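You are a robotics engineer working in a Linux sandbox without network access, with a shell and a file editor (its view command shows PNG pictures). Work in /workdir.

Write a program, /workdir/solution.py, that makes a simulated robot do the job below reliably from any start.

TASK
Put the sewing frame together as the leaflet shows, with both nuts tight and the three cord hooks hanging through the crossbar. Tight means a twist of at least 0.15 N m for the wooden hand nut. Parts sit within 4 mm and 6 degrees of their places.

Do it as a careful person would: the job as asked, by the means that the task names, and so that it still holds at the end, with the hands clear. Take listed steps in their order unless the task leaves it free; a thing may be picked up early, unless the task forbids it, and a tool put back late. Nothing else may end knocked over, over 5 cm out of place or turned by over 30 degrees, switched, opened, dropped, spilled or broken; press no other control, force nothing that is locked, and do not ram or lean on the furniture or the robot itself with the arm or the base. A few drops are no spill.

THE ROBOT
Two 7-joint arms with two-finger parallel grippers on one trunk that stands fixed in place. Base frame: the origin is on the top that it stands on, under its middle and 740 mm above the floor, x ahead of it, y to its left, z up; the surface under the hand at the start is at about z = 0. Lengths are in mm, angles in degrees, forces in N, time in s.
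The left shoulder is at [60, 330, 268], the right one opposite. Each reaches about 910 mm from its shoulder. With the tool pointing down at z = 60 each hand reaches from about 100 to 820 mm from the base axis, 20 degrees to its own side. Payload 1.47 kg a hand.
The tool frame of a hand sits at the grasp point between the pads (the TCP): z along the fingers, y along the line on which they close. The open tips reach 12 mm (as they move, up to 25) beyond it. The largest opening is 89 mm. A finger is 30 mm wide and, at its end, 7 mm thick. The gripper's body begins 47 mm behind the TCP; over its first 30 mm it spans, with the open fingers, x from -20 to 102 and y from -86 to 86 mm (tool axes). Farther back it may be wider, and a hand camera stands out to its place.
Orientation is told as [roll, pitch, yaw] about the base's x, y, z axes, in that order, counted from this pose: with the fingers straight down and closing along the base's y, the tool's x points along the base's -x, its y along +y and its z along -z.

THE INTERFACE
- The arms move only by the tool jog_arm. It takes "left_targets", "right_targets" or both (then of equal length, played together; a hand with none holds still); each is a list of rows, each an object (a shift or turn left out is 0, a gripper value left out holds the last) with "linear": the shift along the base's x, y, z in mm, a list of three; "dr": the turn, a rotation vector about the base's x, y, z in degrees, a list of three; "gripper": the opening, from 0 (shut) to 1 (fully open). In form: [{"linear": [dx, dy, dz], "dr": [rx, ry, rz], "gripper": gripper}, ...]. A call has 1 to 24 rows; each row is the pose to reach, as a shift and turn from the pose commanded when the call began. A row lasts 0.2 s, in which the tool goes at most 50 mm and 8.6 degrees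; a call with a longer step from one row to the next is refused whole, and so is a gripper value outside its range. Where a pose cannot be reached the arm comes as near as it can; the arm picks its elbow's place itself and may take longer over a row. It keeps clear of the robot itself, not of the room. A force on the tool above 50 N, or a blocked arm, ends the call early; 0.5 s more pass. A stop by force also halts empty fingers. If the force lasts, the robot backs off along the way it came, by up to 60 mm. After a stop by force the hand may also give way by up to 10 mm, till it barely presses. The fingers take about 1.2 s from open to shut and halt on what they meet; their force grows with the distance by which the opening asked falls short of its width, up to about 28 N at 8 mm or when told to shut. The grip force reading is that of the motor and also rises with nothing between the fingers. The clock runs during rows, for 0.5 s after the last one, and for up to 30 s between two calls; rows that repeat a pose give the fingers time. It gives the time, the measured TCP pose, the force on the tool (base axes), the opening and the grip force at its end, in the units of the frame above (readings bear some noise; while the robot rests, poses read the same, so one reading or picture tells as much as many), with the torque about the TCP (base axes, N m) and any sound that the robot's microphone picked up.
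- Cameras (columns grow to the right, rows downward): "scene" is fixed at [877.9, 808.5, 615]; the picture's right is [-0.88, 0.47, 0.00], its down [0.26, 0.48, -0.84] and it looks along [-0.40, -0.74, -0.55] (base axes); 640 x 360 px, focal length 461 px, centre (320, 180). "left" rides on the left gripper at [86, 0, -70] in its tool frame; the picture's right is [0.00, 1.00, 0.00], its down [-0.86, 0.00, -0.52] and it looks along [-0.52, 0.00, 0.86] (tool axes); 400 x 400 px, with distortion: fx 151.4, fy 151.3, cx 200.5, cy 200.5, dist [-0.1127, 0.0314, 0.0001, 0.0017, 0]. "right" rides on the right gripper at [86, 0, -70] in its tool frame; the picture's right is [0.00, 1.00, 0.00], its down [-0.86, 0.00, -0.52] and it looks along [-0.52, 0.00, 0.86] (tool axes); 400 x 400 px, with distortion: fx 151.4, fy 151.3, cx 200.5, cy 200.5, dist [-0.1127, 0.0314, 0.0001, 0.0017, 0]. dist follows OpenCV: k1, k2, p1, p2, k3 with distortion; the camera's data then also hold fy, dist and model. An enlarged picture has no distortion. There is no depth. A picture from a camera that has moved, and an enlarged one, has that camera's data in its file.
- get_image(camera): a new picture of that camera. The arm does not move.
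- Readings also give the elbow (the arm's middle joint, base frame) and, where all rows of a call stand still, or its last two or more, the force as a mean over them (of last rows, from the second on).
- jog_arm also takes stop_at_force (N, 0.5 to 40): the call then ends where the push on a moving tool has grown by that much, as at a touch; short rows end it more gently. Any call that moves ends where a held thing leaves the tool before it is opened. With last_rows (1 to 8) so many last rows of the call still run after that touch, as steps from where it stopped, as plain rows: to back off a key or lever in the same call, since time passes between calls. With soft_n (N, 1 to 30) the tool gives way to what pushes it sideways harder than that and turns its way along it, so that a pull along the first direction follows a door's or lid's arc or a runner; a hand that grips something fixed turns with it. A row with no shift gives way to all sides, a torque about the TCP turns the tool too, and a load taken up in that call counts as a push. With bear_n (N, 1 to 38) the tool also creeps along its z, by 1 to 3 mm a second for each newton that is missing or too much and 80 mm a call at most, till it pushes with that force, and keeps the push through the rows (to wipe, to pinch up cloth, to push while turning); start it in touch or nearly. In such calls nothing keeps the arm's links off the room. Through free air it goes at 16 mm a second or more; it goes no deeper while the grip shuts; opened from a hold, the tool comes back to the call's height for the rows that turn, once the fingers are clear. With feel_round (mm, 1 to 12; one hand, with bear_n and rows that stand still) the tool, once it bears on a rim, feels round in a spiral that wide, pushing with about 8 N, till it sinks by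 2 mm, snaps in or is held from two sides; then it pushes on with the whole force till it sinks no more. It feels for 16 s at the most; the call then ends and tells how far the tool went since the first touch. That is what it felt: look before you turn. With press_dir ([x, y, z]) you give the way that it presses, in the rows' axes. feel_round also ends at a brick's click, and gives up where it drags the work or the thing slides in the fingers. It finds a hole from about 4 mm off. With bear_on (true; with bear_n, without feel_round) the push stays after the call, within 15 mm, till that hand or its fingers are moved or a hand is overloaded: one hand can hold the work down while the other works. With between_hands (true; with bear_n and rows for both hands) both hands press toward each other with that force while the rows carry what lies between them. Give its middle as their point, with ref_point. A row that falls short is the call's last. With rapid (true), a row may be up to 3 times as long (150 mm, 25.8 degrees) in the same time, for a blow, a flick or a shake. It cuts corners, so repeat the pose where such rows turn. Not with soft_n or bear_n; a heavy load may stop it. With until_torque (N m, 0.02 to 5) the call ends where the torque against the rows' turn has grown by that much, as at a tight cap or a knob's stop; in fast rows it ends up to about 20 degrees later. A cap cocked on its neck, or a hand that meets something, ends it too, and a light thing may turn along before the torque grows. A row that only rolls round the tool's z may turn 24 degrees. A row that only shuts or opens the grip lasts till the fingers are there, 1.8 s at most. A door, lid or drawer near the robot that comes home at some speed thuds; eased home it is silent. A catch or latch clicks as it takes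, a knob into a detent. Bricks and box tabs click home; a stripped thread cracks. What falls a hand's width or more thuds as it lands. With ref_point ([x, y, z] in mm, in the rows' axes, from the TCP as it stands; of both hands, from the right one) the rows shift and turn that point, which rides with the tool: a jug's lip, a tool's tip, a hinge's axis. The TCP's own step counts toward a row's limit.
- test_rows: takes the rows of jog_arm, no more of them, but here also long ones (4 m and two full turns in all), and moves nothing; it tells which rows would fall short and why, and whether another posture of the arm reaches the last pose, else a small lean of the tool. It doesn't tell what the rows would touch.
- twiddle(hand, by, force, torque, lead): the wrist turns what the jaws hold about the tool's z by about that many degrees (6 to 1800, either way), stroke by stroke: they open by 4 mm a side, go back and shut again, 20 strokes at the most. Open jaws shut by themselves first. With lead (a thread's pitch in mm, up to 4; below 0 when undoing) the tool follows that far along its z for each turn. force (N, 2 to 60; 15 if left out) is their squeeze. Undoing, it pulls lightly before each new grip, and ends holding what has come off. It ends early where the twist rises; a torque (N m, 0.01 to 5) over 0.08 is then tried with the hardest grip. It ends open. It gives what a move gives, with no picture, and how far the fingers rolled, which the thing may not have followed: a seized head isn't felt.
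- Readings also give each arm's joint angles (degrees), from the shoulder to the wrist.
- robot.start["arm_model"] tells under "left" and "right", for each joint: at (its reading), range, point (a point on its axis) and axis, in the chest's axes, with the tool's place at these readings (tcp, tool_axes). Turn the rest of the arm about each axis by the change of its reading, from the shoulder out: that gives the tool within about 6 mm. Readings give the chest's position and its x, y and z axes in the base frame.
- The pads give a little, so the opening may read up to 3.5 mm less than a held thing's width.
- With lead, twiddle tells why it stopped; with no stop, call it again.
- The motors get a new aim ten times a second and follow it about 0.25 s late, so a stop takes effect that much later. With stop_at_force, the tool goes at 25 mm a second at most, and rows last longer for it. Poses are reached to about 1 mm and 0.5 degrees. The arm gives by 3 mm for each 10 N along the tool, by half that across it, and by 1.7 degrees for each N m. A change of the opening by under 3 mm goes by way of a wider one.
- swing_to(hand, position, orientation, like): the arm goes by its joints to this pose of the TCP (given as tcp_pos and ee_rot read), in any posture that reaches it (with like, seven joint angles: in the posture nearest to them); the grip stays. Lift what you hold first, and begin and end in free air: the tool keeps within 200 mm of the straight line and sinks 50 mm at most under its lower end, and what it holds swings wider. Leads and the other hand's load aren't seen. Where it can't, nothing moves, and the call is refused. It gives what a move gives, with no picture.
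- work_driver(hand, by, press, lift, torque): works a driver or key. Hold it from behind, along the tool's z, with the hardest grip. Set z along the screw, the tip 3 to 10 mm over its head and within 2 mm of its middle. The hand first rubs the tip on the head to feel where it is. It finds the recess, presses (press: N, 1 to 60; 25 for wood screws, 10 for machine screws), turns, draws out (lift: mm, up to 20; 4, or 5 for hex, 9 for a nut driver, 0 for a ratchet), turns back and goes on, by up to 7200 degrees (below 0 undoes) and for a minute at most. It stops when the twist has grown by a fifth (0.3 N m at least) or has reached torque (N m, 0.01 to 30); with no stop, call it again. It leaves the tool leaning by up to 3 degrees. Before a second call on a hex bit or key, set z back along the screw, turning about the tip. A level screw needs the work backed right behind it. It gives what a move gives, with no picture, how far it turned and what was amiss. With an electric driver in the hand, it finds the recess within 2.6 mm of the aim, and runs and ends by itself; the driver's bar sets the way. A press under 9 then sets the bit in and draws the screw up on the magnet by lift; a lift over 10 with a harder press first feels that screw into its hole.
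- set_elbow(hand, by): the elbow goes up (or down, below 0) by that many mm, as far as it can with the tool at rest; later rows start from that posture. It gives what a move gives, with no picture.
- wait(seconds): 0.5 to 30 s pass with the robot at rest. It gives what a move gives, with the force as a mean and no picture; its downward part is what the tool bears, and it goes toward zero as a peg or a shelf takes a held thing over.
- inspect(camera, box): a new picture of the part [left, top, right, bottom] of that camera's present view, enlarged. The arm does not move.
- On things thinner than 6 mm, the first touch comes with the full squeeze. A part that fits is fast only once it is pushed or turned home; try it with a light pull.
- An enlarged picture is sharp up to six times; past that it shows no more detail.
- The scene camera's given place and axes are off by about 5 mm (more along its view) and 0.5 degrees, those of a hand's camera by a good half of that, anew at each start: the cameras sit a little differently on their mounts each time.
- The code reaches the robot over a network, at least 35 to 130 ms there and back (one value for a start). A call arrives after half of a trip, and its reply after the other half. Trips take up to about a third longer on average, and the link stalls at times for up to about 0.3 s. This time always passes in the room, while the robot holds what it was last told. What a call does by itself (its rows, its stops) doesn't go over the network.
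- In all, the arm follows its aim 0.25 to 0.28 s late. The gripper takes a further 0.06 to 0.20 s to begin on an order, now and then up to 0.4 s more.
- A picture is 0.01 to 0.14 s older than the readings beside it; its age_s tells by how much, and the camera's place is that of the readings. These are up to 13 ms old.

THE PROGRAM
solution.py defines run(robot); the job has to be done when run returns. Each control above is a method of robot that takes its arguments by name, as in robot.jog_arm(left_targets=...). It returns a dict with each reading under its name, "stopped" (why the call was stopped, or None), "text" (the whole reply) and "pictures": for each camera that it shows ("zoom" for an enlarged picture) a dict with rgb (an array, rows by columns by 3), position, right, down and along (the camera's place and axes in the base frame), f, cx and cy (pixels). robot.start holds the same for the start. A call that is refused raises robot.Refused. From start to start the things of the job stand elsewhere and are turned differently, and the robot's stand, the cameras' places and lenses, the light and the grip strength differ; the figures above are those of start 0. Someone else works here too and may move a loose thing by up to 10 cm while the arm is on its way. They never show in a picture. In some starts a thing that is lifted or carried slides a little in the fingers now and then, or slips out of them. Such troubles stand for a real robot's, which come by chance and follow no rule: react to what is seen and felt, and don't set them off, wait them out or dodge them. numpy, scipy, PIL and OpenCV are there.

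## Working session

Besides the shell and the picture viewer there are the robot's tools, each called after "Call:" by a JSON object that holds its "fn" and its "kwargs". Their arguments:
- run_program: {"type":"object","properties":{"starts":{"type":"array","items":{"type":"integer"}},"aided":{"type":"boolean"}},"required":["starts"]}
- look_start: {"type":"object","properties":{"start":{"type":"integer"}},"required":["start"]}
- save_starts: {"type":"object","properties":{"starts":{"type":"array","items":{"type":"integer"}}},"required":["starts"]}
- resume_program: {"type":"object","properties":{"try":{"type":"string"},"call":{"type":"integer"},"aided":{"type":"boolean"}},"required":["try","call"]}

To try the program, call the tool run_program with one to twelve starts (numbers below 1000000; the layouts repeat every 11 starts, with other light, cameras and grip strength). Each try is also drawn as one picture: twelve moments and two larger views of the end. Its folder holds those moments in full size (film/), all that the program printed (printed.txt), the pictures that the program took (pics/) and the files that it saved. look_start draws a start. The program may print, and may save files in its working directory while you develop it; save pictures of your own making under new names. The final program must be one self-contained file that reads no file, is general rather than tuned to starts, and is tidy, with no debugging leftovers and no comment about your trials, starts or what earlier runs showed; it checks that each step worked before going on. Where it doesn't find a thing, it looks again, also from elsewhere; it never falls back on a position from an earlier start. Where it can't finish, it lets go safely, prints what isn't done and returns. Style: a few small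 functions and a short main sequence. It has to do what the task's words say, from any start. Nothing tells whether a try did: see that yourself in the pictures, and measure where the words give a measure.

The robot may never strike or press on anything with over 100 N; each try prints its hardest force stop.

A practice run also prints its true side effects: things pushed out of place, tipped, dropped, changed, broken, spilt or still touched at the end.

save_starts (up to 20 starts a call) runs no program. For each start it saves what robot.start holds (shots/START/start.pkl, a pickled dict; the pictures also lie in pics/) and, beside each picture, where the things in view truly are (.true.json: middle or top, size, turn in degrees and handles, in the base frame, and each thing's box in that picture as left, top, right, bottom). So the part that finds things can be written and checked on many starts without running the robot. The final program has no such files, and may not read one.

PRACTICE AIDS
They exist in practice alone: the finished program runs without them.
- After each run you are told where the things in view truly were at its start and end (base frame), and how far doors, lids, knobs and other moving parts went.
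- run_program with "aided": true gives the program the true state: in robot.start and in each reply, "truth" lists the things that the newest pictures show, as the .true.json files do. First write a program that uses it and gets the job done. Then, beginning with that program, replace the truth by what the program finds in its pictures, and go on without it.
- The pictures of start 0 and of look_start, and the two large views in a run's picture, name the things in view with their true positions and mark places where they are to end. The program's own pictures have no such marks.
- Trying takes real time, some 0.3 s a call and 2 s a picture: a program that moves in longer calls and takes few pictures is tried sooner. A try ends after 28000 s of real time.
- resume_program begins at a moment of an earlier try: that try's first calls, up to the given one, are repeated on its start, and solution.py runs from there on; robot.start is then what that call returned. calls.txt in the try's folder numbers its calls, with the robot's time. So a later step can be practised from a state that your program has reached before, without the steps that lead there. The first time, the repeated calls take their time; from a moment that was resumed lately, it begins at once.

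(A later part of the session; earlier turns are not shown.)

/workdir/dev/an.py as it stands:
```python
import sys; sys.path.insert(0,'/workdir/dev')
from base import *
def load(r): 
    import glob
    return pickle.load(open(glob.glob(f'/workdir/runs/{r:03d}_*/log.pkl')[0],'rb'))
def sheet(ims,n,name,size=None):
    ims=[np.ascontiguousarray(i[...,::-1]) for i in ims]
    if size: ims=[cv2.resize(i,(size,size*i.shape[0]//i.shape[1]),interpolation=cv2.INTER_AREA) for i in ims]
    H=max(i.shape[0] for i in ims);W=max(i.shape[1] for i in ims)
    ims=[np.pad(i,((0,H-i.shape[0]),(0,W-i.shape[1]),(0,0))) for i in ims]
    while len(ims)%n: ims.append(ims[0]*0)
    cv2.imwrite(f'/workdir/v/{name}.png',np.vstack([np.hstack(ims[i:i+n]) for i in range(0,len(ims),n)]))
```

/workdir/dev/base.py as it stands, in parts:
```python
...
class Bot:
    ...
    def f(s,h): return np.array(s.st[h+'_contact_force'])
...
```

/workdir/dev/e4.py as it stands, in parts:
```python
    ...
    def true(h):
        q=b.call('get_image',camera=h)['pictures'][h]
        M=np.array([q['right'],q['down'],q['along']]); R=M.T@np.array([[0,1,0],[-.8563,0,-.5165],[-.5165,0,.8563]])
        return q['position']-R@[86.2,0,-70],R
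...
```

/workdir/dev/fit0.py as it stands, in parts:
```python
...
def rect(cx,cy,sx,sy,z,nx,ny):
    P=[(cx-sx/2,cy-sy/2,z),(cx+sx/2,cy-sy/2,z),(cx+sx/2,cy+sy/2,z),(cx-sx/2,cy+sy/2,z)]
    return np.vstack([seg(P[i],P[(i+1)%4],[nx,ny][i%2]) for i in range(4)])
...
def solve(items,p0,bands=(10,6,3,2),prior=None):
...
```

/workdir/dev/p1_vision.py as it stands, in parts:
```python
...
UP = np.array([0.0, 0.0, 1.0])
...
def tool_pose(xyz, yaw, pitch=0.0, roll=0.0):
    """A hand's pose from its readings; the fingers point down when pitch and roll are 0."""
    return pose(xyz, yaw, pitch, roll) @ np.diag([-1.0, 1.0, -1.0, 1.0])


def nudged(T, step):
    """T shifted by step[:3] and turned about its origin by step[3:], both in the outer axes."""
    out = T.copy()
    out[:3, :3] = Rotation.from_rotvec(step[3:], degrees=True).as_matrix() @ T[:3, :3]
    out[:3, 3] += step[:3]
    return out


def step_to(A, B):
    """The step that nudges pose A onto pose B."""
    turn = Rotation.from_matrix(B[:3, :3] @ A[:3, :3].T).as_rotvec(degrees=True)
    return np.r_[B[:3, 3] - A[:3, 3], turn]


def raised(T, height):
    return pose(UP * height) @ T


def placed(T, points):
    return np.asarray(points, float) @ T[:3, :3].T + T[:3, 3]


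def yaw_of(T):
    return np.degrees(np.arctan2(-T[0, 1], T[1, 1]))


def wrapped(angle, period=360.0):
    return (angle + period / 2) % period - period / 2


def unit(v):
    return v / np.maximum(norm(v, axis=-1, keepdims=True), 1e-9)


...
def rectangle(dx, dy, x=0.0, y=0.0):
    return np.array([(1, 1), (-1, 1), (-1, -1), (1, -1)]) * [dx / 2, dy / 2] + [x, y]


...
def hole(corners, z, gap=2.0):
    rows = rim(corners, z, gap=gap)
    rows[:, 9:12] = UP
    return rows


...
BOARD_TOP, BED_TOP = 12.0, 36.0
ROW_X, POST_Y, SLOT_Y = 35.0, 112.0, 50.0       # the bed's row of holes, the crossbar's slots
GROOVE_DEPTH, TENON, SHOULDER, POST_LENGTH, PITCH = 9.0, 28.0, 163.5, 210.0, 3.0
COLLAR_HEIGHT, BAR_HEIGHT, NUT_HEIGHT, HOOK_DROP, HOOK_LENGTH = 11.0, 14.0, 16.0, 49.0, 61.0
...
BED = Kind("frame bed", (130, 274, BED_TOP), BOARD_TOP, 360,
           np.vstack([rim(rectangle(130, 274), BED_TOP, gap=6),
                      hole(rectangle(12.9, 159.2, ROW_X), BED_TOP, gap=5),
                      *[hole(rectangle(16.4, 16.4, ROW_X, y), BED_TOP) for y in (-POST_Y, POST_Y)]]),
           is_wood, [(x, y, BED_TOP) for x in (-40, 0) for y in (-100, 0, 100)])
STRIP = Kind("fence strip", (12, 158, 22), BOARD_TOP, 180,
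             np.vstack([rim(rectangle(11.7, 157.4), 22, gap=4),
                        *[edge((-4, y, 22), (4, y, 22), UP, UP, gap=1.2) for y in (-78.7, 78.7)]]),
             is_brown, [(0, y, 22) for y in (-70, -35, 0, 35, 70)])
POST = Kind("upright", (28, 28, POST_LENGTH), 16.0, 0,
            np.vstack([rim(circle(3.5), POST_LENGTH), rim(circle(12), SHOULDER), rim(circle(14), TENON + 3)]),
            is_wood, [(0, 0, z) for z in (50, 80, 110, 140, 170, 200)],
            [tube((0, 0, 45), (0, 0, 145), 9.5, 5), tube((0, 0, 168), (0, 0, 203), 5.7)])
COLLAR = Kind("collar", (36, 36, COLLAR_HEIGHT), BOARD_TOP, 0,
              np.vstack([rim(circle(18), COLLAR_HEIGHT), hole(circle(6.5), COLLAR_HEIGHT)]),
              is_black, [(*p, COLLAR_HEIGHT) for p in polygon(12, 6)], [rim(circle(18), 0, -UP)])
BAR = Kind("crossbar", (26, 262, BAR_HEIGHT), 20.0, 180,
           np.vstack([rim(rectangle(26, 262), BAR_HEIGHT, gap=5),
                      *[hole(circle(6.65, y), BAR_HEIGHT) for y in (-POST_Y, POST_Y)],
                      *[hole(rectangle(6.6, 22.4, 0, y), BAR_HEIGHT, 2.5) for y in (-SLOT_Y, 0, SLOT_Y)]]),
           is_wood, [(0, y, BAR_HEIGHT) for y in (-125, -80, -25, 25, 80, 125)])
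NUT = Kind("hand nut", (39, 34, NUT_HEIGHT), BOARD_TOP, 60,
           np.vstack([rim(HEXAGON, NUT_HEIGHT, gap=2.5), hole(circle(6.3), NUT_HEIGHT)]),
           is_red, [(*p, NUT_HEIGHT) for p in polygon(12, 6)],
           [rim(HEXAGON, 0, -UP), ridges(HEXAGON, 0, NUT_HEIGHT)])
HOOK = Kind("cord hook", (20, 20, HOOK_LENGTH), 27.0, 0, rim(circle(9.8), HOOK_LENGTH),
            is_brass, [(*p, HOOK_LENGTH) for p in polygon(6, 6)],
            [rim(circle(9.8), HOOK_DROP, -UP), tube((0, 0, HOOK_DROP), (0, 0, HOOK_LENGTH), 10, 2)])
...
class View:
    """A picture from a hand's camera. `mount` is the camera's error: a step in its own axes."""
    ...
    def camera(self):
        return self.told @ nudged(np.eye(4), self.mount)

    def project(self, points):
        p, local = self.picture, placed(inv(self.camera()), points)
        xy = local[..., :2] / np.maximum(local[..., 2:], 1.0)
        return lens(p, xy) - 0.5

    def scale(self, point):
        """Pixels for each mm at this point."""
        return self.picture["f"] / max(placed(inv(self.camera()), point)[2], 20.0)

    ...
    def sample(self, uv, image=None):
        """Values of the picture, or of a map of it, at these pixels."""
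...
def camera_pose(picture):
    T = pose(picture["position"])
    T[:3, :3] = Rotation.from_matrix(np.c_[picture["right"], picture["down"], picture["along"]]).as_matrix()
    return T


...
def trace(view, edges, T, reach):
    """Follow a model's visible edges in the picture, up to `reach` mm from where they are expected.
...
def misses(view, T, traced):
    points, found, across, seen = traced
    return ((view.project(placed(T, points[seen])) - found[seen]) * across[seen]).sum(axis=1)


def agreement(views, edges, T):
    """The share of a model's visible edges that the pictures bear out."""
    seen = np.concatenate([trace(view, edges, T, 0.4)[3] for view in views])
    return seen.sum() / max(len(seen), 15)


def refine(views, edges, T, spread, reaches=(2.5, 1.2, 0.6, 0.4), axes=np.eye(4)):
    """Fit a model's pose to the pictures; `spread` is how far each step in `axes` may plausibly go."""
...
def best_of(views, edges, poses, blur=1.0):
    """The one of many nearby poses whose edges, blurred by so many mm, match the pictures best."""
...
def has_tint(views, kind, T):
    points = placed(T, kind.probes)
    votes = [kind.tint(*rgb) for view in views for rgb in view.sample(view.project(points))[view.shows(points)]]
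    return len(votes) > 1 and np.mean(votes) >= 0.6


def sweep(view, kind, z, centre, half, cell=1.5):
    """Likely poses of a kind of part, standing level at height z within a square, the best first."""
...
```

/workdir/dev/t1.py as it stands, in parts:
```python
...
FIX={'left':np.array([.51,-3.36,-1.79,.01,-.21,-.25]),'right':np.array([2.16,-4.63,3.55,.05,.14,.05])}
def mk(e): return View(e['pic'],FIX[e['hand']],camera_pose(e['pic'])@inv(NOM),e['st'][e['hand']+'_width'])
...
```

```bash
cd /workdir/dev; python3 - <<'EOF'
from t1 import *
L=load(4); v=mk(L[17])
for y in(-157.7,-77.7): print(v.sample(v.project(placed(pose([512.7,y,12]),COLLAR.probes))).round())
import pickle
for s in range(11):
    d=pickle.load(open(f'/workdir/shots/{s}/start.pkl','rb'))
    import json
    tr=json.load(open(f'/workdir/shots/{s}/pics/000_scene.true.json'))['things']
    out=[]
    for n,k,h in(('collar',COLLAR,'right'),('wooden hand nut',NUT,'left'),('cord hook',HOOK,'left'),('fence strip',STRIP,'left'),('crossbar',BAR,'left')):
        t=[t for t in tr if t['name']==n][0]
        v=View(d['pictures'][h],np.zeros(6),np.eye(4),88)
        out.append(np.median(v.sample(v.project(placed(pose([*t['centre'][:2],k.rest]),k.probes))),axis=0).astype(int))
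    print(s,*out,v.sample(v.project(np.array([[490,t['centre'][1],12.]]))).astype(int))
EOF
cat > p2_hand.py <<'EOF'


# ---------------------------------------------------------------- the hands

FULL_OPENING, TIP = 89.0, 25.0      # the fingertips reach up to TIP beyond the tool's origin
ARM_SPAN = 640.0                    # from the shoulder to the wrist, with the elbow a little bent


class Trouble(Exception):
    """A step went wrong; it may be tried again."""


class Hand:
    """One arm with its camera. Its pose is taken from the camera's, which reads more truly."""

    def __init__(self, robot, side):
        self.robot, self.side, self.sign = robot, side, 1 if side == "left" else -1
        self.reply, self.mount, self.bias = robot.start, np.zeros(6), np.zeros(6)
        self.optics = robot.get_image(camera=side)["pictures"][side]
        self.carriers = [inv(self.reading()) @ camera_pose(self.optics)]
        self.aim = self.reading()
        self.part = self.grasp = None       # what it holds, and that part's pose in the tool's frame

    def __getitem__(self, name):
        return self.reply[f"{self.side}_{name}"]

    def call(self, control, **arguments):
        self.reply = getattr(self.robot, control)(**arguments)
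        return self.reply["stopped"]

    def reading(self):
        return tool_pose(self["tcp_pos"], *self["ee_rot"][::-1])

    def pose(self):
        return nudged(self.reading(), self.bias)

    def carrier(self):
        """The camera's told pose in the tool's frame."""
        return nudged(self.carriers[0], np.mean([step_to(self.carriers[0], c) for c in self.carriers], axis=0))

    def look(self, points, margin=10.0):
        """An enlarged picture of these points and a margin round them."""
        wide = View(self.optics, self.mount, self.pose(), 0)
        wide.told = self.pose() @ self.carrier()
        uv, size = wide.project(np.array(points)), np.array(wide.rgb.shape[1::-1])
        half = np.clip(np.ptp(uv, axis=0).max() / 2 + margin * wide.scale(np.mean(points, axis=0)), 30, size.min() / 2)
        middle = np.clip((uv.min(axis=0) + uv.max(axis=0)) / 2, half, size - half)
        box = [int(v) for v in (*(middle - half), *(middle + half))]
        picture = self.robot.inspect(camera=self.side, box=box)["pictures"]["zoom"]
        tool = camera_pose(picture) @ inv(self.carrier())
        self.bias = step_to(self.reading(), tool)
        return View(picture, self.mount, tool, self["width"])

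    def reach(self, xyz):
        """How far the wrist is from the shoulder with the fingers pointing down at xyz."""
        return np.hypot(np.hypot(xyz[0] - 60, xyz[1] - 330 * self.sign) - 76, xyz[2] - 21)

    def swing(self, xyz):
        """Go by the joints to the elbow-up posture, with the camera on the far side."""
        bearing = np.degrees(np.arctan2(330 - xyz[1] * self.sign, xyz[0] - 60))
        self.call("swing_to", hand=self.side, position=[float(v) for v in xyz], orientation=[0, 0, 180],
                  like=[bearing, 0, 0, 105, 0, 80, bearing])
        self.aim = self.pose()

    def follow(self, poses, pace=30.0, opening=None, **options):
        """Move through poses at so many mm a row; tells why it stopped early, if it did."""
        rows, last = [], self.aim
        for T in poses:
            step = step_to(last, T)
            count = int(max(norm(step[:3]) / pace, norm(step[3:]) / 7.5)) + 1
            rows += [nudged(last, step * (i + 1) / count) for i in range(count)]
            last = T
        rows.append(last)
        grip = {} if opening is None else {"gripper": min(opening / FULL_OPENING, 1.0)}
        for first in range(0, len(rows), 24):
            steps = [step_to(self.aim, T).round(3) for T in rows[first:first + 24]]
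            targets = [{"linear": s[:3].tolist(), "dr": s[3:].tolist(), **grip} for s in steps]
            stopped = self.call("jog_arm", **{f"{self.side}_targets": targets}, **options)
            if stopped:
                way = unit(steps[-1][:3])
                gone = step_to(self.aim, self.pose())
                self.aim = nudged(self.aim, np.r_[way * (way @ gone[:3]), 0, 0, 0] if "stop_at_force" in options else gone)
                return stopped
            self.aim = rows[first:first + 24][-1]
        return None

    def go(self, *poses, **options):
        """Move through free air."""
        stopped = self.follow(poses, **options)
        self.check_hold()
        off = step_to(self.aim, self.pose())
        if stopped or norm(off[:3]) > 8:
            self.aim = self.pose()
            raise Trouble(f"the {self.side} hand did not get there: {stopped}")
        self.aim = nudged(self.aim, off * [0.3, 0.3, 0.3, 0, 0, 0])

    def shift(self, by, **options):
        self.go(pose(by) @ self.aim, **options)

    def press(self, by, force, pace=2.0):
        """Move gently until the push has grown by `force`; tells whether it met something."""
        stopped = self.follow([pose(by) @ self.aim], pace, stop_at_force=force)
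        self.check_hold()
        return stopped is not None

    def steer(self, point, goal, within=0.35):
        """Bring a point of the tool's frame over a goal as closely as the arm's small steps allow."""
        for gain in (1.0, 0.7, 0.6, 0.6, 0.6):
            miss = goal - placed(self.pose(), point)
            if norm(miss[:2]) < within and abs(miss[2]) < 1.5:
                return
            self.follow([pose(gain * miss) @ self.aim])
            self.check_hold()

    def set_fingers(self, opening):
        self.call("jog_arm", **{f"{self.side}_targets": [{"gripper": min(opening / FULL_OPENING, 1.0)}]})

    def check_hold(self):
        if self.part and self["width"] < self.hold_width - 4:
            part, self.part = self.part, None
            part.pose, part.lost = self.pose() @ self.grasp, True
            raise Trouble(f"the {part.kind.name} slipped out of the fingers")

    def let_go(self):
        self.part = None
        self.set_fingers(self["width"] + 16)

    def outline(self, opening=None):
        """Points on the underside of the hand and of what it holds, in the tool's frame."""
        half = (self["width"] if opening is None else opening) / 2
        points = [(x, s * y, z) for s in (-1, 1) for xs, y, z in
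                  [((-15, 0, 15), half, TIP), ((-15, 0, 15), half + 9, TIP), ((-15, 15), half + 18, 5),
                   ((-18, 18), half + 42, -22), ((-35, 0, 35), 20, -47), ((-35, 0, 35), 50, -47),
                   ((55, 80, 102), 20, -50), ((-60, -85), 22, -70)] for x in xs]
        if self.part:
            points += list(placed(self.grasp, self.part.filling()))
        return np.array(points, float)
EOF
cat > p3_job.py <<'EOF'


# ---------------------------------------------------------------- the bench

@dataclass(eq=False)
class Part:
    kind: Kind
    pose: np.ndarray
    seated: bool = False
    lost: bool = False

    def corners(self):
        return np.array(list(product((-0.5, 0.5), (-0.5, 0.5), (0, 1)))) * self.kind.size

    def filling(self):
        size = np.array(self.kind.size)
        ticks = [np.linspace(low, low + 1, int(length / 15) + 2) for low, length in zip((-0.5, -0.5, 0), size)]
        return np.array(list(product(*ticks))) * size

    def heights(self, points, margin):
        """The height of its top under each point, or 0."""
        corners = placed(self.pose, self.corners())
        flat = pose(self.pose[:3, 3], yaw_of(self.pose))
        outline, local = placed(inv(flat), corners)[:, :2], placed(inv(flat), points)[..., :2]
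        over = np.all((local > outline.min(axis=0) - margin) & (local < outline.max(axis=0) + margin), axis=-1)
        return over * corners[:, 2].max()


COUNTS = {BED: 1, RACK: 1, STAND: 1, BAR: 1, STRIP: 1, POST: 2, COLLAR: 2, NUT: 2, HOOK: 3}


def detect(view, kind, z, centre, half):
    """Poses of the parts of a kind that a view shows near a point, the surest first."""
    cell = 2.5 if kind is BED else 1.5 if half > 60 else 1.0
    found = []
    for score, T in sweep(view, kind, z, centre, half, cell):
        if score > kind.least and has_tint([view], kind, T):
            T = refine([view], kind.top, T, (5, 5, 0, 0, 0, 5 if kind.period else 0))
            if agreement([view], kind.top, T) > 0.55:
                found.append((score, T))
    return found


class Bench:
    """The two hands and what is known of the things before them."""

    def __init__(self, robot):
        self.hands = [Hand(robot, side) for side in ("left", "right")]
        self.parts, self.active = [], None

    def of(self, kind, seated=None):
        return [p for p in self.parts if p.kind is kind and seated in (None, p.seated)]

    @property
    def bed(self):
        return self.of(BED)[0]

    def lift_needed(self, hand, T, margin, opening=None, ignoring=None):
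        """How far a hand at pose T would have to rise to stand above everything near it."""
        points = placed(T, hand.outline(opening))
        tops = [p.heights(points, margin) for p in self.parts if p not in (hand.part, ignoring) and not p.lost]
        return (np.max([*tops, np.zeros(len(points))], axis=0) - points[:, 2]).max()

    def travel(self, hand, goal, opening=None):
        """Take a hand to a pose, over everything on the way."""
        self.use(hand)
        start = hand.aim
        step = step_to(start, goal)
        step[5] = wrapped(yaw_of(goal) - 180) - wrapped(yaw_of(start) - 180)
        count = int(max(norm(step[:2]) / 25, abs(step[5]) / 7)) + 1
        way = [nudged(start, step * i / count) for i in range(count)] + [goal]
        if count > 1:
            floor = 75 - min(placed(T, hand.outline())[:, 2].min() - T[2, 3] for T in (start, goal))
            z = np.array([max(T[2, 3] + max(self.lift_needed(hand, T, 20, FULL_OPENING) + 15, 0), floor) for T in way])
            apart = abs(np.subtract.outer(range(count + 1), range(count + 1)))
            way = [raised(T, top - T[2, 3]) for T, top in zip(way, (z - 20 * np.maximum(apart - 1, 0)).max(axis=1))]
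        hand.go(*way, goal, pace=35, opening=opening)

    def hover(self, hand, goal, opening=None):
        """Take a hand to a pose, or as far above it as it takes to stay clear."""
        self.travel(hand, raised(goal, max(self.lift_needed(hand, goal, 15, FULL_OPENING) + 12, 0)), opening)

    def use(self, hand):
        """Only one hand at a time is over the work."""
        other, self.active = self.active, hand
        if other not in (None, hand):
            self.active = other
            self.travel(other, tool_pose((400, 430 * other.sign, 340), 180))
            other.swing(other.pose()[:3, 3])
            self.active = hand

    def get_ready(self):
        for hand in self.hands:
            hand.shift(UP * max(360 - hand.aim[2, 3], 0))
        for hand in sorted(self.hands, key=lambda h: -h.sign * h.aim[1, 3]):
            hand.swing((420, 330 * hand.sign, 360))

    def note(self, kind, T):
        """Enter a sighting, unless something known already stands there."""
        middle = placed(T, UP * kind.size[2] / 2)
        taken = any(np.all(abs(placed(inv(p.pose), middle) - UP * p.kind.size[2] / 2) < np.array(p.kind.size) / 2 + 6)
                    for p in self.parts if not p.lost and (p.kind is kind or p.kind not in (RACK, STAND)))
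        if not taken and len(self.of(kind)) < COUNTS[kind]:
            self.parts.append(Part(kind, T))

    def survey(self):
        """Find every part, looking from further places while some are missing."""
        for x, y, z in [(420, 330, 360), (480, 200, 340), (380, 230, 330), (500, 400, 300)]:
            views = []
            for hand in self.hands:
                hand.go(tool_pose((x, y * hand.sign, z), 180))
                for centre in [(450, hand.sign * 110, 20), (450, hand.sign * 370, 20)]:
                    views.append((hand.look(placed(pose(centre), np.c_[rectangle(340, 400), np.zeros(4)]), 0), centre))
            for kind, count in COUNTS.items():
                if len(self.of(kind)) < count:
                    found = [f for view, centre in views for f in detect(view, kind, kind.rest, centre, 250)]
                    for _, T in sorted(found, key=lambda f: -f[0]):
                        self.note(kind, T)
            missing = [kind.name for kind, count in COUNTS.items() if len(self.of(kind)) < count]
            if not missing:
                return
        raise Trouble("not found: " + ", ".join(missing))

    def sight(self, hand, part, within):
        """Look for a part near where it was; tells whether it was seen, and notes its pose."""
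        kind, T = part.kind, part.pose
        view = hand.look(placed(T, part.corners()), within + 5)
        others = [p.pose[:2, 3] for p in self.of(kind) if p is not part and not p.lost]
        found = [F for _, F in detect(view, kind, T[2, 3], T[:3, 3], within + norm(kind.size[:2]) / 2 + 8)
                 if norm(F[:2, 3] - T[:2, 3]) < 1.5 * within and all(norm(F[:2, 3] - o) > 15 for o in others)]
        if not found:
            return False
        F = found[0] @ pose(yaw=kind.period * round(wrapped(yaw_of(T) - yaw_of(found[0])) / kind.period)
                            if kind.period else yaw_of(T))
        for other in self.parts:
            if part.kind is BED and other.seated:
                other.pose = F @ inv(T) @ other.pose
        part.pose = F
        return True

    def locate(self, hand, part, yaw=180.0, height=70.0):
        """Measure a part's pose from above it; if it has been moved, search more widely."""
        for _ in range(3):
            self.hover(hand, tool_pose(placed(part.pose, UP * (part.kind.size[2] + height)), yaw))
            before = part.pose[:3, 3]
            if self.sight(hand, part, 15) and norm(part.pose[:3, 3] - before) < 20:
                return
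            for aside in [(0, 0), (60, -60), (-30, 70)]:
                self.hover(hand, tool_pose((*(before[:2] + aside), max(before[2] + part.kind.size[2] + 90, 280)), 180))
                if self.sight(hand, part, 120):
                    break
            else:
                break
        part.lost = True
        raise Trouble(f"the {part.kind.name} is not where it was")

    def calibrate(self, hand):
        """Find the camera's error on its mount from views of the bed taken from three sides."""
        for _ in range(3):
            self.locate(hand, self.bed, height=170)
            views, row = [], placed(self.bed.pose, (ROW_X, 0, BED_TOP))
            for yaw, height in [(90, 150), (180, 80), (270, 150), (180, 260)]:
                self.hover(hand, tool_pose(row + UP * height, yaw))
                views.append(hand.look(placed(self.bed.pose, self.bed.corners())))
                hand.carriers.append(inv(hand.reading()) @ views[-1].told)
            T = fit_mount(views, hand.mount, self.bed.pose)
            if min(agreement([view], BED.top, T) for view in views) > 0.8:
                self.bed.pose = T
                return
            hand.mount[:] = 0
        raise Trouble(f"the {hand.side} camera could not be calibrated")


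def fit_mount(views, mount, bed):
    """Set `mount` so that all views agree on one pose of the bed, and give that pose."""
    def errors(values):
        mount[:] = values[:6]
        T = nudged(bed, np.r_[values[6:8], 0, 0, 0, values[8]])
        return np.concatenate([misses(view, T, t) for view, t in zip(views, traces)] + [mount / [4, 4, 4, .5, .5, .5]])

    shifts = [pose((x, y, 0)) @ bed for x, y in product(np.arange(-15, 16, 1.5), repeat=2)]
    starts = [refine([view], BED.top, best_of([view], BED.top, shifts), (9, 9, 9, 1, 1, 2)) for view in views]
    traces = [trace(view, BED.top, T, 0.6) for view, T in zip(views, starts)]
    values = optimize.least_squares(errors, np.r_[mount, 0, 0, 0], loss="soft_l1", f_scale=0.3).x
    errors(values)
    return nudged(bed, np.r_[values[6:8], 0, 0, 0, values[8]])


# ---------------------------------------------------------------- picking up

# For each kind: the height on the part at which the tool's origin stands, the width that is
# gripped, and the turns of the hand against the part that give such a grip.
GRIPS = {STRIP: (36.0, 12, (90, 270)), POST: (190.0, 12, (180, 150, 210, 120, 240)),
         COLLAR: (26.5, 36, (180, 150, 210, 120, 240, 90, 270)), BAR: (25.0, 26, (90, 270)),
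         NUT: (28.0, 34, range(0, 360, 60)), HOOK: (76.0, 20, (90, 270))}


def choose_hand(bench, part, goal):
    """The hand nearer to a part, unless only the other can also reach its place."""
    def strain(hand):
        fetch = hand.reach(placed(part.pose, UP * (part.kind.size[2] + 70)))
        return 20 * max(max(fetch, hand.reach((*goal[:2, 3], 300))) - ARM_SPAN, 0) + fetch + hand.reach(goal[:3, 3]) / 2
    return min(bench.hands, key=strain)


def grip_pose(bench, hand, part):
    """The grip on a part that leaves the hand the most room."""
    height, width, turns = GRIPS[part.kind]
    point = placed(part.pose, UP * height)
    base = yaw_of(part.pose) if part.kind.period or part.kind is HOOK else 0.0
    poses = [tool_pose(point, base + turn) for turn in turns if abs(wrapped(base + turn - 180)) < 125]

    def cost(T):
        crowding = sum(bench.lift_needed(hand, T, margin, width + 18, part) > 0 for margin in (1, 4, 8, 14, 22))
        return 100 * crowding + abs(wrapped(yaw_of(T) - 180 - 5 * hand.sign))
    return min(poses, key=cost)


def pick(bench, hand, part):
    width = GRIPS[part.kind][1]
    for _ in range(4):
        bench.locate(hand, part, yaw_of(grip_pose(bench, hand, part)))
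        grip = grip_pose(bench, hand, part)
        clear = max(placed(part.pose, part.corners())[:, 2].max() + TIP + 4 - grip[2, 3], 5)
        bench.travel(hand, raised(grip, clear), opening=width + 18)
        before = part.pose[:3, 3]
        if not bench.sight(hand, part, 10) or norm(part.pose[:3, 3] - before) > 3:
            continue
        grip[:2, 3] = placed(part.pose, UP * GRIPS[part.kind][0])[:2]
        if not hand.press(grip[:3, 3] - hand.pose()[:3, 3], 6, 4):
            hand.steer((0, 0, 0), grip[:3, 3], 0.6)
            hand.set_fingers(0)
            if abs(hand["width"] - width) < 3.5:
                hand.part, hand.grasp, hand.hold_width = part, inv(hand.pose()) @ part.pose, hand["width"]
                hand.grasp[1, 3] = 0
                return draw_out(hand)
            hand.set_fingers(width + 18)
        hand.shift(UP * 50)
    raise Trouble(f"the {part.kind.name} could not be gripped")


def draw_out(hand):
    """Lift the held part out of its stand or rack, easing it free where it catches."""
    height = {POST: TENON + 8, HOOK: HOOK_DROP + 6}.get(hand.part.kind, 0)
    start = hand.aim
    for aside in [(0, 0), (0, 0), (1, 0), (-1, 0), (0, 2), (0, -2)]:
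        if not height or not hand.press(start[:3, 3] + (*aside, height) - hand.aim[:3, 3], 8, 3):
            return
        hand.press(np.r_[start[:2, 3] - hand.aim[:2, 3], -3], 8)
    hand.press(start[:3, 3] - hand.aim[:3, 3], 8)
    raise Trouble(f"the {hand.part.kind.name} is caught in its holder")


def measure_grasp(hand):
    """See how the held part sits in the fingers, where it may have slid or swivelled."""
    part, kind = hand.part, hand.part.kind
    wide = hand.look(placed(hand.pose() @ hand.grasp, part.corners()), 20)
    pivot = pose((0, 0, 15))
    arm = norm(placed(inv(pivot) @ hand.grasp, part.corners()), axis=1).max()
    slides = [wide.tool @ pose((x, 0, z)) @ pivot @ pose(pitch=turn) @ inv(pivot) @ hand.grasp
              for x, z, turn in product(np.arange(-12, 12.1, 1.5), np.arange(-12, 12.1, 1.5),
                                        np.linspace(-1, 1, 21) * min(900 / arm, 25))]
    edges = np.vstack([kind.edges, *kind.hidden])
    T = best_of([wide], edges, slides)
    T = refine([wide], edges, T, (3, 0.3, 3, 0.3, 3, 0.3), axes=wide.tool)
    views = [hand.look(placed(T, points), 8) for points in kind.details or [part.corners()]]
    if kind.hidden:
        T = best_of(views, np.vstack(kind.hidden), [T @ pose(yaw=turn) for turn in np.arange(-30, 30.1, 1.5)], 0.3)
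    T = refine(views, edges, T, (2, 0.4, 2, 0.4, 2, 5 if kind.period or kind.hidden else 0), (1.2, 0.6, 0.4), wide.tool)
    hand.grasp = inv(views[-1].tool) @ T
    part.pose = T
    return agreement(views, edges, T)


# ---------------------------------------------------------------- putting in place

@dataclass
class Place:
    kind: Kind
    y: float                # along the bed's row of holes
    z: float                # of the part's underside, over the bed's underside
    depth: float            # how far the part goes down once it has entered
    part: Part = None


POST_FOOT = BED_TOP - TENON
COLLAR_SEAT = POST_FOOT + SHOULDER
BAR_SEAT = COLLAR_SEAT + COLLAR_HEIGHT
NUT_SEAT = BAR_SEAT + BAR_HEIGHT
POST_TOP = POST_FOOT + POST_LENGTH


def leaflet_steps():
    pair = (POST_Y, -POST_Y)
    return [Place(STRIP, 0, BED_TOP - GROOVE_DEPTH, GROOVE_DEPTH),
            *[Place(POST, y, POST_FOOT, TENON) for y in pair],
            *[Place(COLLAR, y, COLLAR_SEAT, POST_TOP - COLLAR_SEAT) for y in pair],
            Place(BAR, 0, BAR_SEAT, POST_TOP - BAR_SEAT),
            *[Place(NUT, y, NUT_SEAT, POST_TOP - NUT_SEAT) for y in pair[::-1]],
            *[Place(HOOK, y, NUT_SEAT - HOOK_DROP, HOOK_DROP) for y in (-SLOT_Y, 0, SLOT_Y)]]


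def planned(bench, place):
    return bench.bed.pose @ pose((ROW_X, place.y, place.z))


def post_tip(bench, hand, y):
    """Where the tip of a seated upright is; it leans a little in its hole."""
    upright = bench.bed.pose @ pose((ROW_X, y, POST_FOOT))
    view = hand.look(placed(upright, [UP * SHOULDER, UP * POST_LENGTH]), 16)
    leans = [upright @ pose(pitch=a, roll=b) for a, b in product(np.linspace(-1.2, 1.2, 13), repeat=2)]
    T = refine([view], POST_TIP, best_of([view], POST_TIP, leans, 0.4), (0, 0, 0, 1, 1, 0), (0.8, 0.5, 0.4))
    return placed(T if agreement([view], POST_TIP, T) > 0.5 else upright, UP * POST_LENGTH)


def held_at(hand, T):
    """The hand's pose that has the held part at pose T, or at a turn of it that is as good."""
    kind = hand.part.kind
    period = {POST: 90, HOOK: 360, COLLAR: 30}.get(kind, kind.period)
    poses = [T @ pose(yaw=turn) @ inv(hand.grasp) for turn in np.arange(0, 360, period)]
    return min(poses, key=lambda P: abs(wrapped(yaw_of(P) - 180)) + 0.2 * abs(wrapped(yaw_of(P) - yaw_of(hand.aim))))


def measure_place(bench, hand, place):
    """Bring the held part over its place and measure that place afresh."""
    for _ in range(3):
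        goal = planned(bench, place)
        above = held_at(hand, raised(goal, place.depth + (20 if place.kind is POST else 45)))
        bench.hover(hand, pose(bench.bed.pose[:3, 0] * (60 if place.kind is BAR else 0)) @ above)
        if bench.sight(hand, bench.bed, 15):
            break
        bench.locate(hand, bench.bed, yaw_of(hand.aim), 200)
    goal = planned(bench, place)
    if place.kind in (COLLAR, NUT):
        goal[:2, 3] = post_tip(bench, hand, place.y)[:2]
    if place.kind is BAR:
        one, two = [post_tip(bench, hand, y) for y in (-POST_Y, POST_Y)]
        goal = pose((*(one + two)[:2] / 2, goal[2, 3]), np.degrees(np.arctan2(one[0] - two[0], two[1] - one[1])))
    if place.kind is HOOK:
        bar = bench.of(BAR)[0]
        if not bench.sight(hand, bar, 8):
            raise Trouble("the crossbar is not on the uprights")
        slot = placed(bar.pose, (0, place.y * np.sign(bar.pose[:3, 1] @ goal[:3, 1]), 0))
        goal = pose((*slot[:2], goal[2, 3]), yaw_of(goal) + wrapped(yaw_of(bar.pose) - yaw_of(goal), 180))
    return goal


def height_over(hand, goal):
    return (hand.pose() @ hand.grasp)[2, 3] - goal[2, 3]


def enter(bench, hand, place, left):
    """Lower the held part into its place until no more than `left` mm of the way remain."""
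    for attempt in range(10):
        if attempt % 3 == 0:
            goal = measure_place(bench, hand, place)
            measure_grasp(hand)
            bench.travel(hand, held_at(hand, raised(goal, place.depth + 10)))
        measure_grasp(hand)
        hand.go(held_at(hand, raised(goal, place.depth + 3)))
        hand.steer(hand.grasp[:3, 3], goal[:3, 3] + UP * (place.depth + 2.5))
        for force in (6, 10, 14):
            met = hand.press(-UP * (height_over(hand, goal) + 3), force, 1.5 if force > 6 else 2.5)
            if height_over(hand, goal) < left or not met:
                break
        measure_grasp(hand)
        if height_over(hand, goal) < left:
            return goal
        hand.press(UP * (place.depth + 8 - height_over(hand, goal)), 15, 3)
    raise Trouble(f"the {place.kind.name} does not go into its place")


def tighten(hand, goal):
    for _ in range(4):
        hand.call("twiddle", hand=hand.side, by=1800, lead=PITCH, torque=0.25)
        hand.aim = hand.pose()
        if hand.reply["stopped"]:
            return


def assemble(bench, place):
    loose = bench.of(place.kind, seated=False)
    part = min(loose, key=lambda p: norm(p.pose[:2, 3] - planned(bench, place)[:2, 3]))
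    hand = choose_hand(bench, part, planned(bench, place))
    pick(bench, hand, part)
    goal = enter(bench, hand, place, place.depth - 3 if place.kind is NUT else 1.5)
    if place.kind is NUT:
        tighten(hand, goal)
    part.pose, part.seated, place.part = goal, True, part
    hand.let_go()
    hand.shift(UP * 55)


def run(robot):
    bench = Bench(robot)
    bench.get_ready()
    bench.survey()
    for hand in bench.hands[::-1]:
        bench.calibrate(hand)
    for place in leaflet_steps():
        assemble(bench, place)
    bench.use(bench.hands[0] if bench.active is bench.hands[1] else bench.hands[1])
EOF
python3 - <<'EOF'
from t1 import *
import pickle
L=load(4)
def rfit(i,z,c,sz):
    v=mk(L[i])
    import fit0
    q=L[i]['pic']; fx=FIX[L[i]['hand']]*[1,1,1,-1,-1,-1]
    print(fit0.solve([(q,lambda p:(fit0.rect(p[0],p[1],p[2],p[3],z,10,30),fx))],[*c,*sz],bands=(10,6,3,2)))
rfit(0,76,(352.7,372.3),(26,150)); rfit(14,44,(387.7,-117.7),(44,124)); rfit(15,44,(387.7,-117.7),(44,124))
L3=load(3); e=L3[1]
import fit0
fx=FIX['left']*[1,1,1,-1,-1,-1]
print(fit0.solve([(L3[0]['pic'],lambda p:(fit0.rect(p[0],p[1],p[2],p[3],76,10,30),fx)),(L3[1]['pic'],lambda p:(fit0.rect(p[0],p[1],p[2],p[3],76,10,30),fx))],[352.7,372.3,30,150],bands=(10,6,3,2)))
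EOF
```

```text
[[53. 44. 32.]
 [51. 41. 29.]
 [47. 38. 25.]
 [42. 34. 19.]
 [43. 33. 19.]
 [49. 41. 28.]]
[[121. 114. 107.]
 [128. 122. 116.]
 [123. 117. 110.]
 [117. 112. 105.]
 [118. 112. 105.]
 [122. 117. 109.]]
0 [59 58 51] [165  97  83] [225 212 181] [114  89  72] [211 174 126] [[102 123 100]]
1 [88 78 63] [184 105  81] [138 107  22] [127 101  73] [241 194 133] [[122 140 106]]
2 [61 63 47] [160 102  79] [216 179  77] [122 119  91] [220 185 129] [[111 134 103]]
3 [61 61 50] [150  90  75] [189 158  67] [115 103  84] [207 177 132] [[119 129 104]]
4 [81 76 67] [207 123 106] [254 234 188] [148 125 102] [247 204 155] [[132 158 130]]
5 [71 65 54] [143  83  68] [203 187 150] [105  86  67] [183 151 108] [[ 93 110  86]]
6 [99 99 94] [215 121 101] [255 243 179] [149 115  91] [254 208 145] [[132 146 112]]
7 [86 85 79] [161  97  82] [157 127  42] [121 113  92] [218 180 132] [[110 131 107]]
8 [83 84 68] [188 116  94] [249 239 205] [138 121  93] [235 195 138] [[119 146 114]]
9 [46 47 38] [147  91  76] [240 228 192] [87 68 50] [207 175 125] [[154 158 123]]
10 [78 78 76] [163  98  91] [229 215 181] [128 109  95] [217 184 145] [[147 151 129]]
rms 0.38 med 0.17 74
[347.34 382.14  17.79 128.9 ]
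rms 0.46 med 0.01 69
[ 387.66 -124.3    43.69  124.14]
rms 0.38 med 0.04 69
[ 389.98 -124.51   43.55  123.16]
rms 0.36 med 0.25 139
[352.51 372.62  29.88 149.8 ]
```

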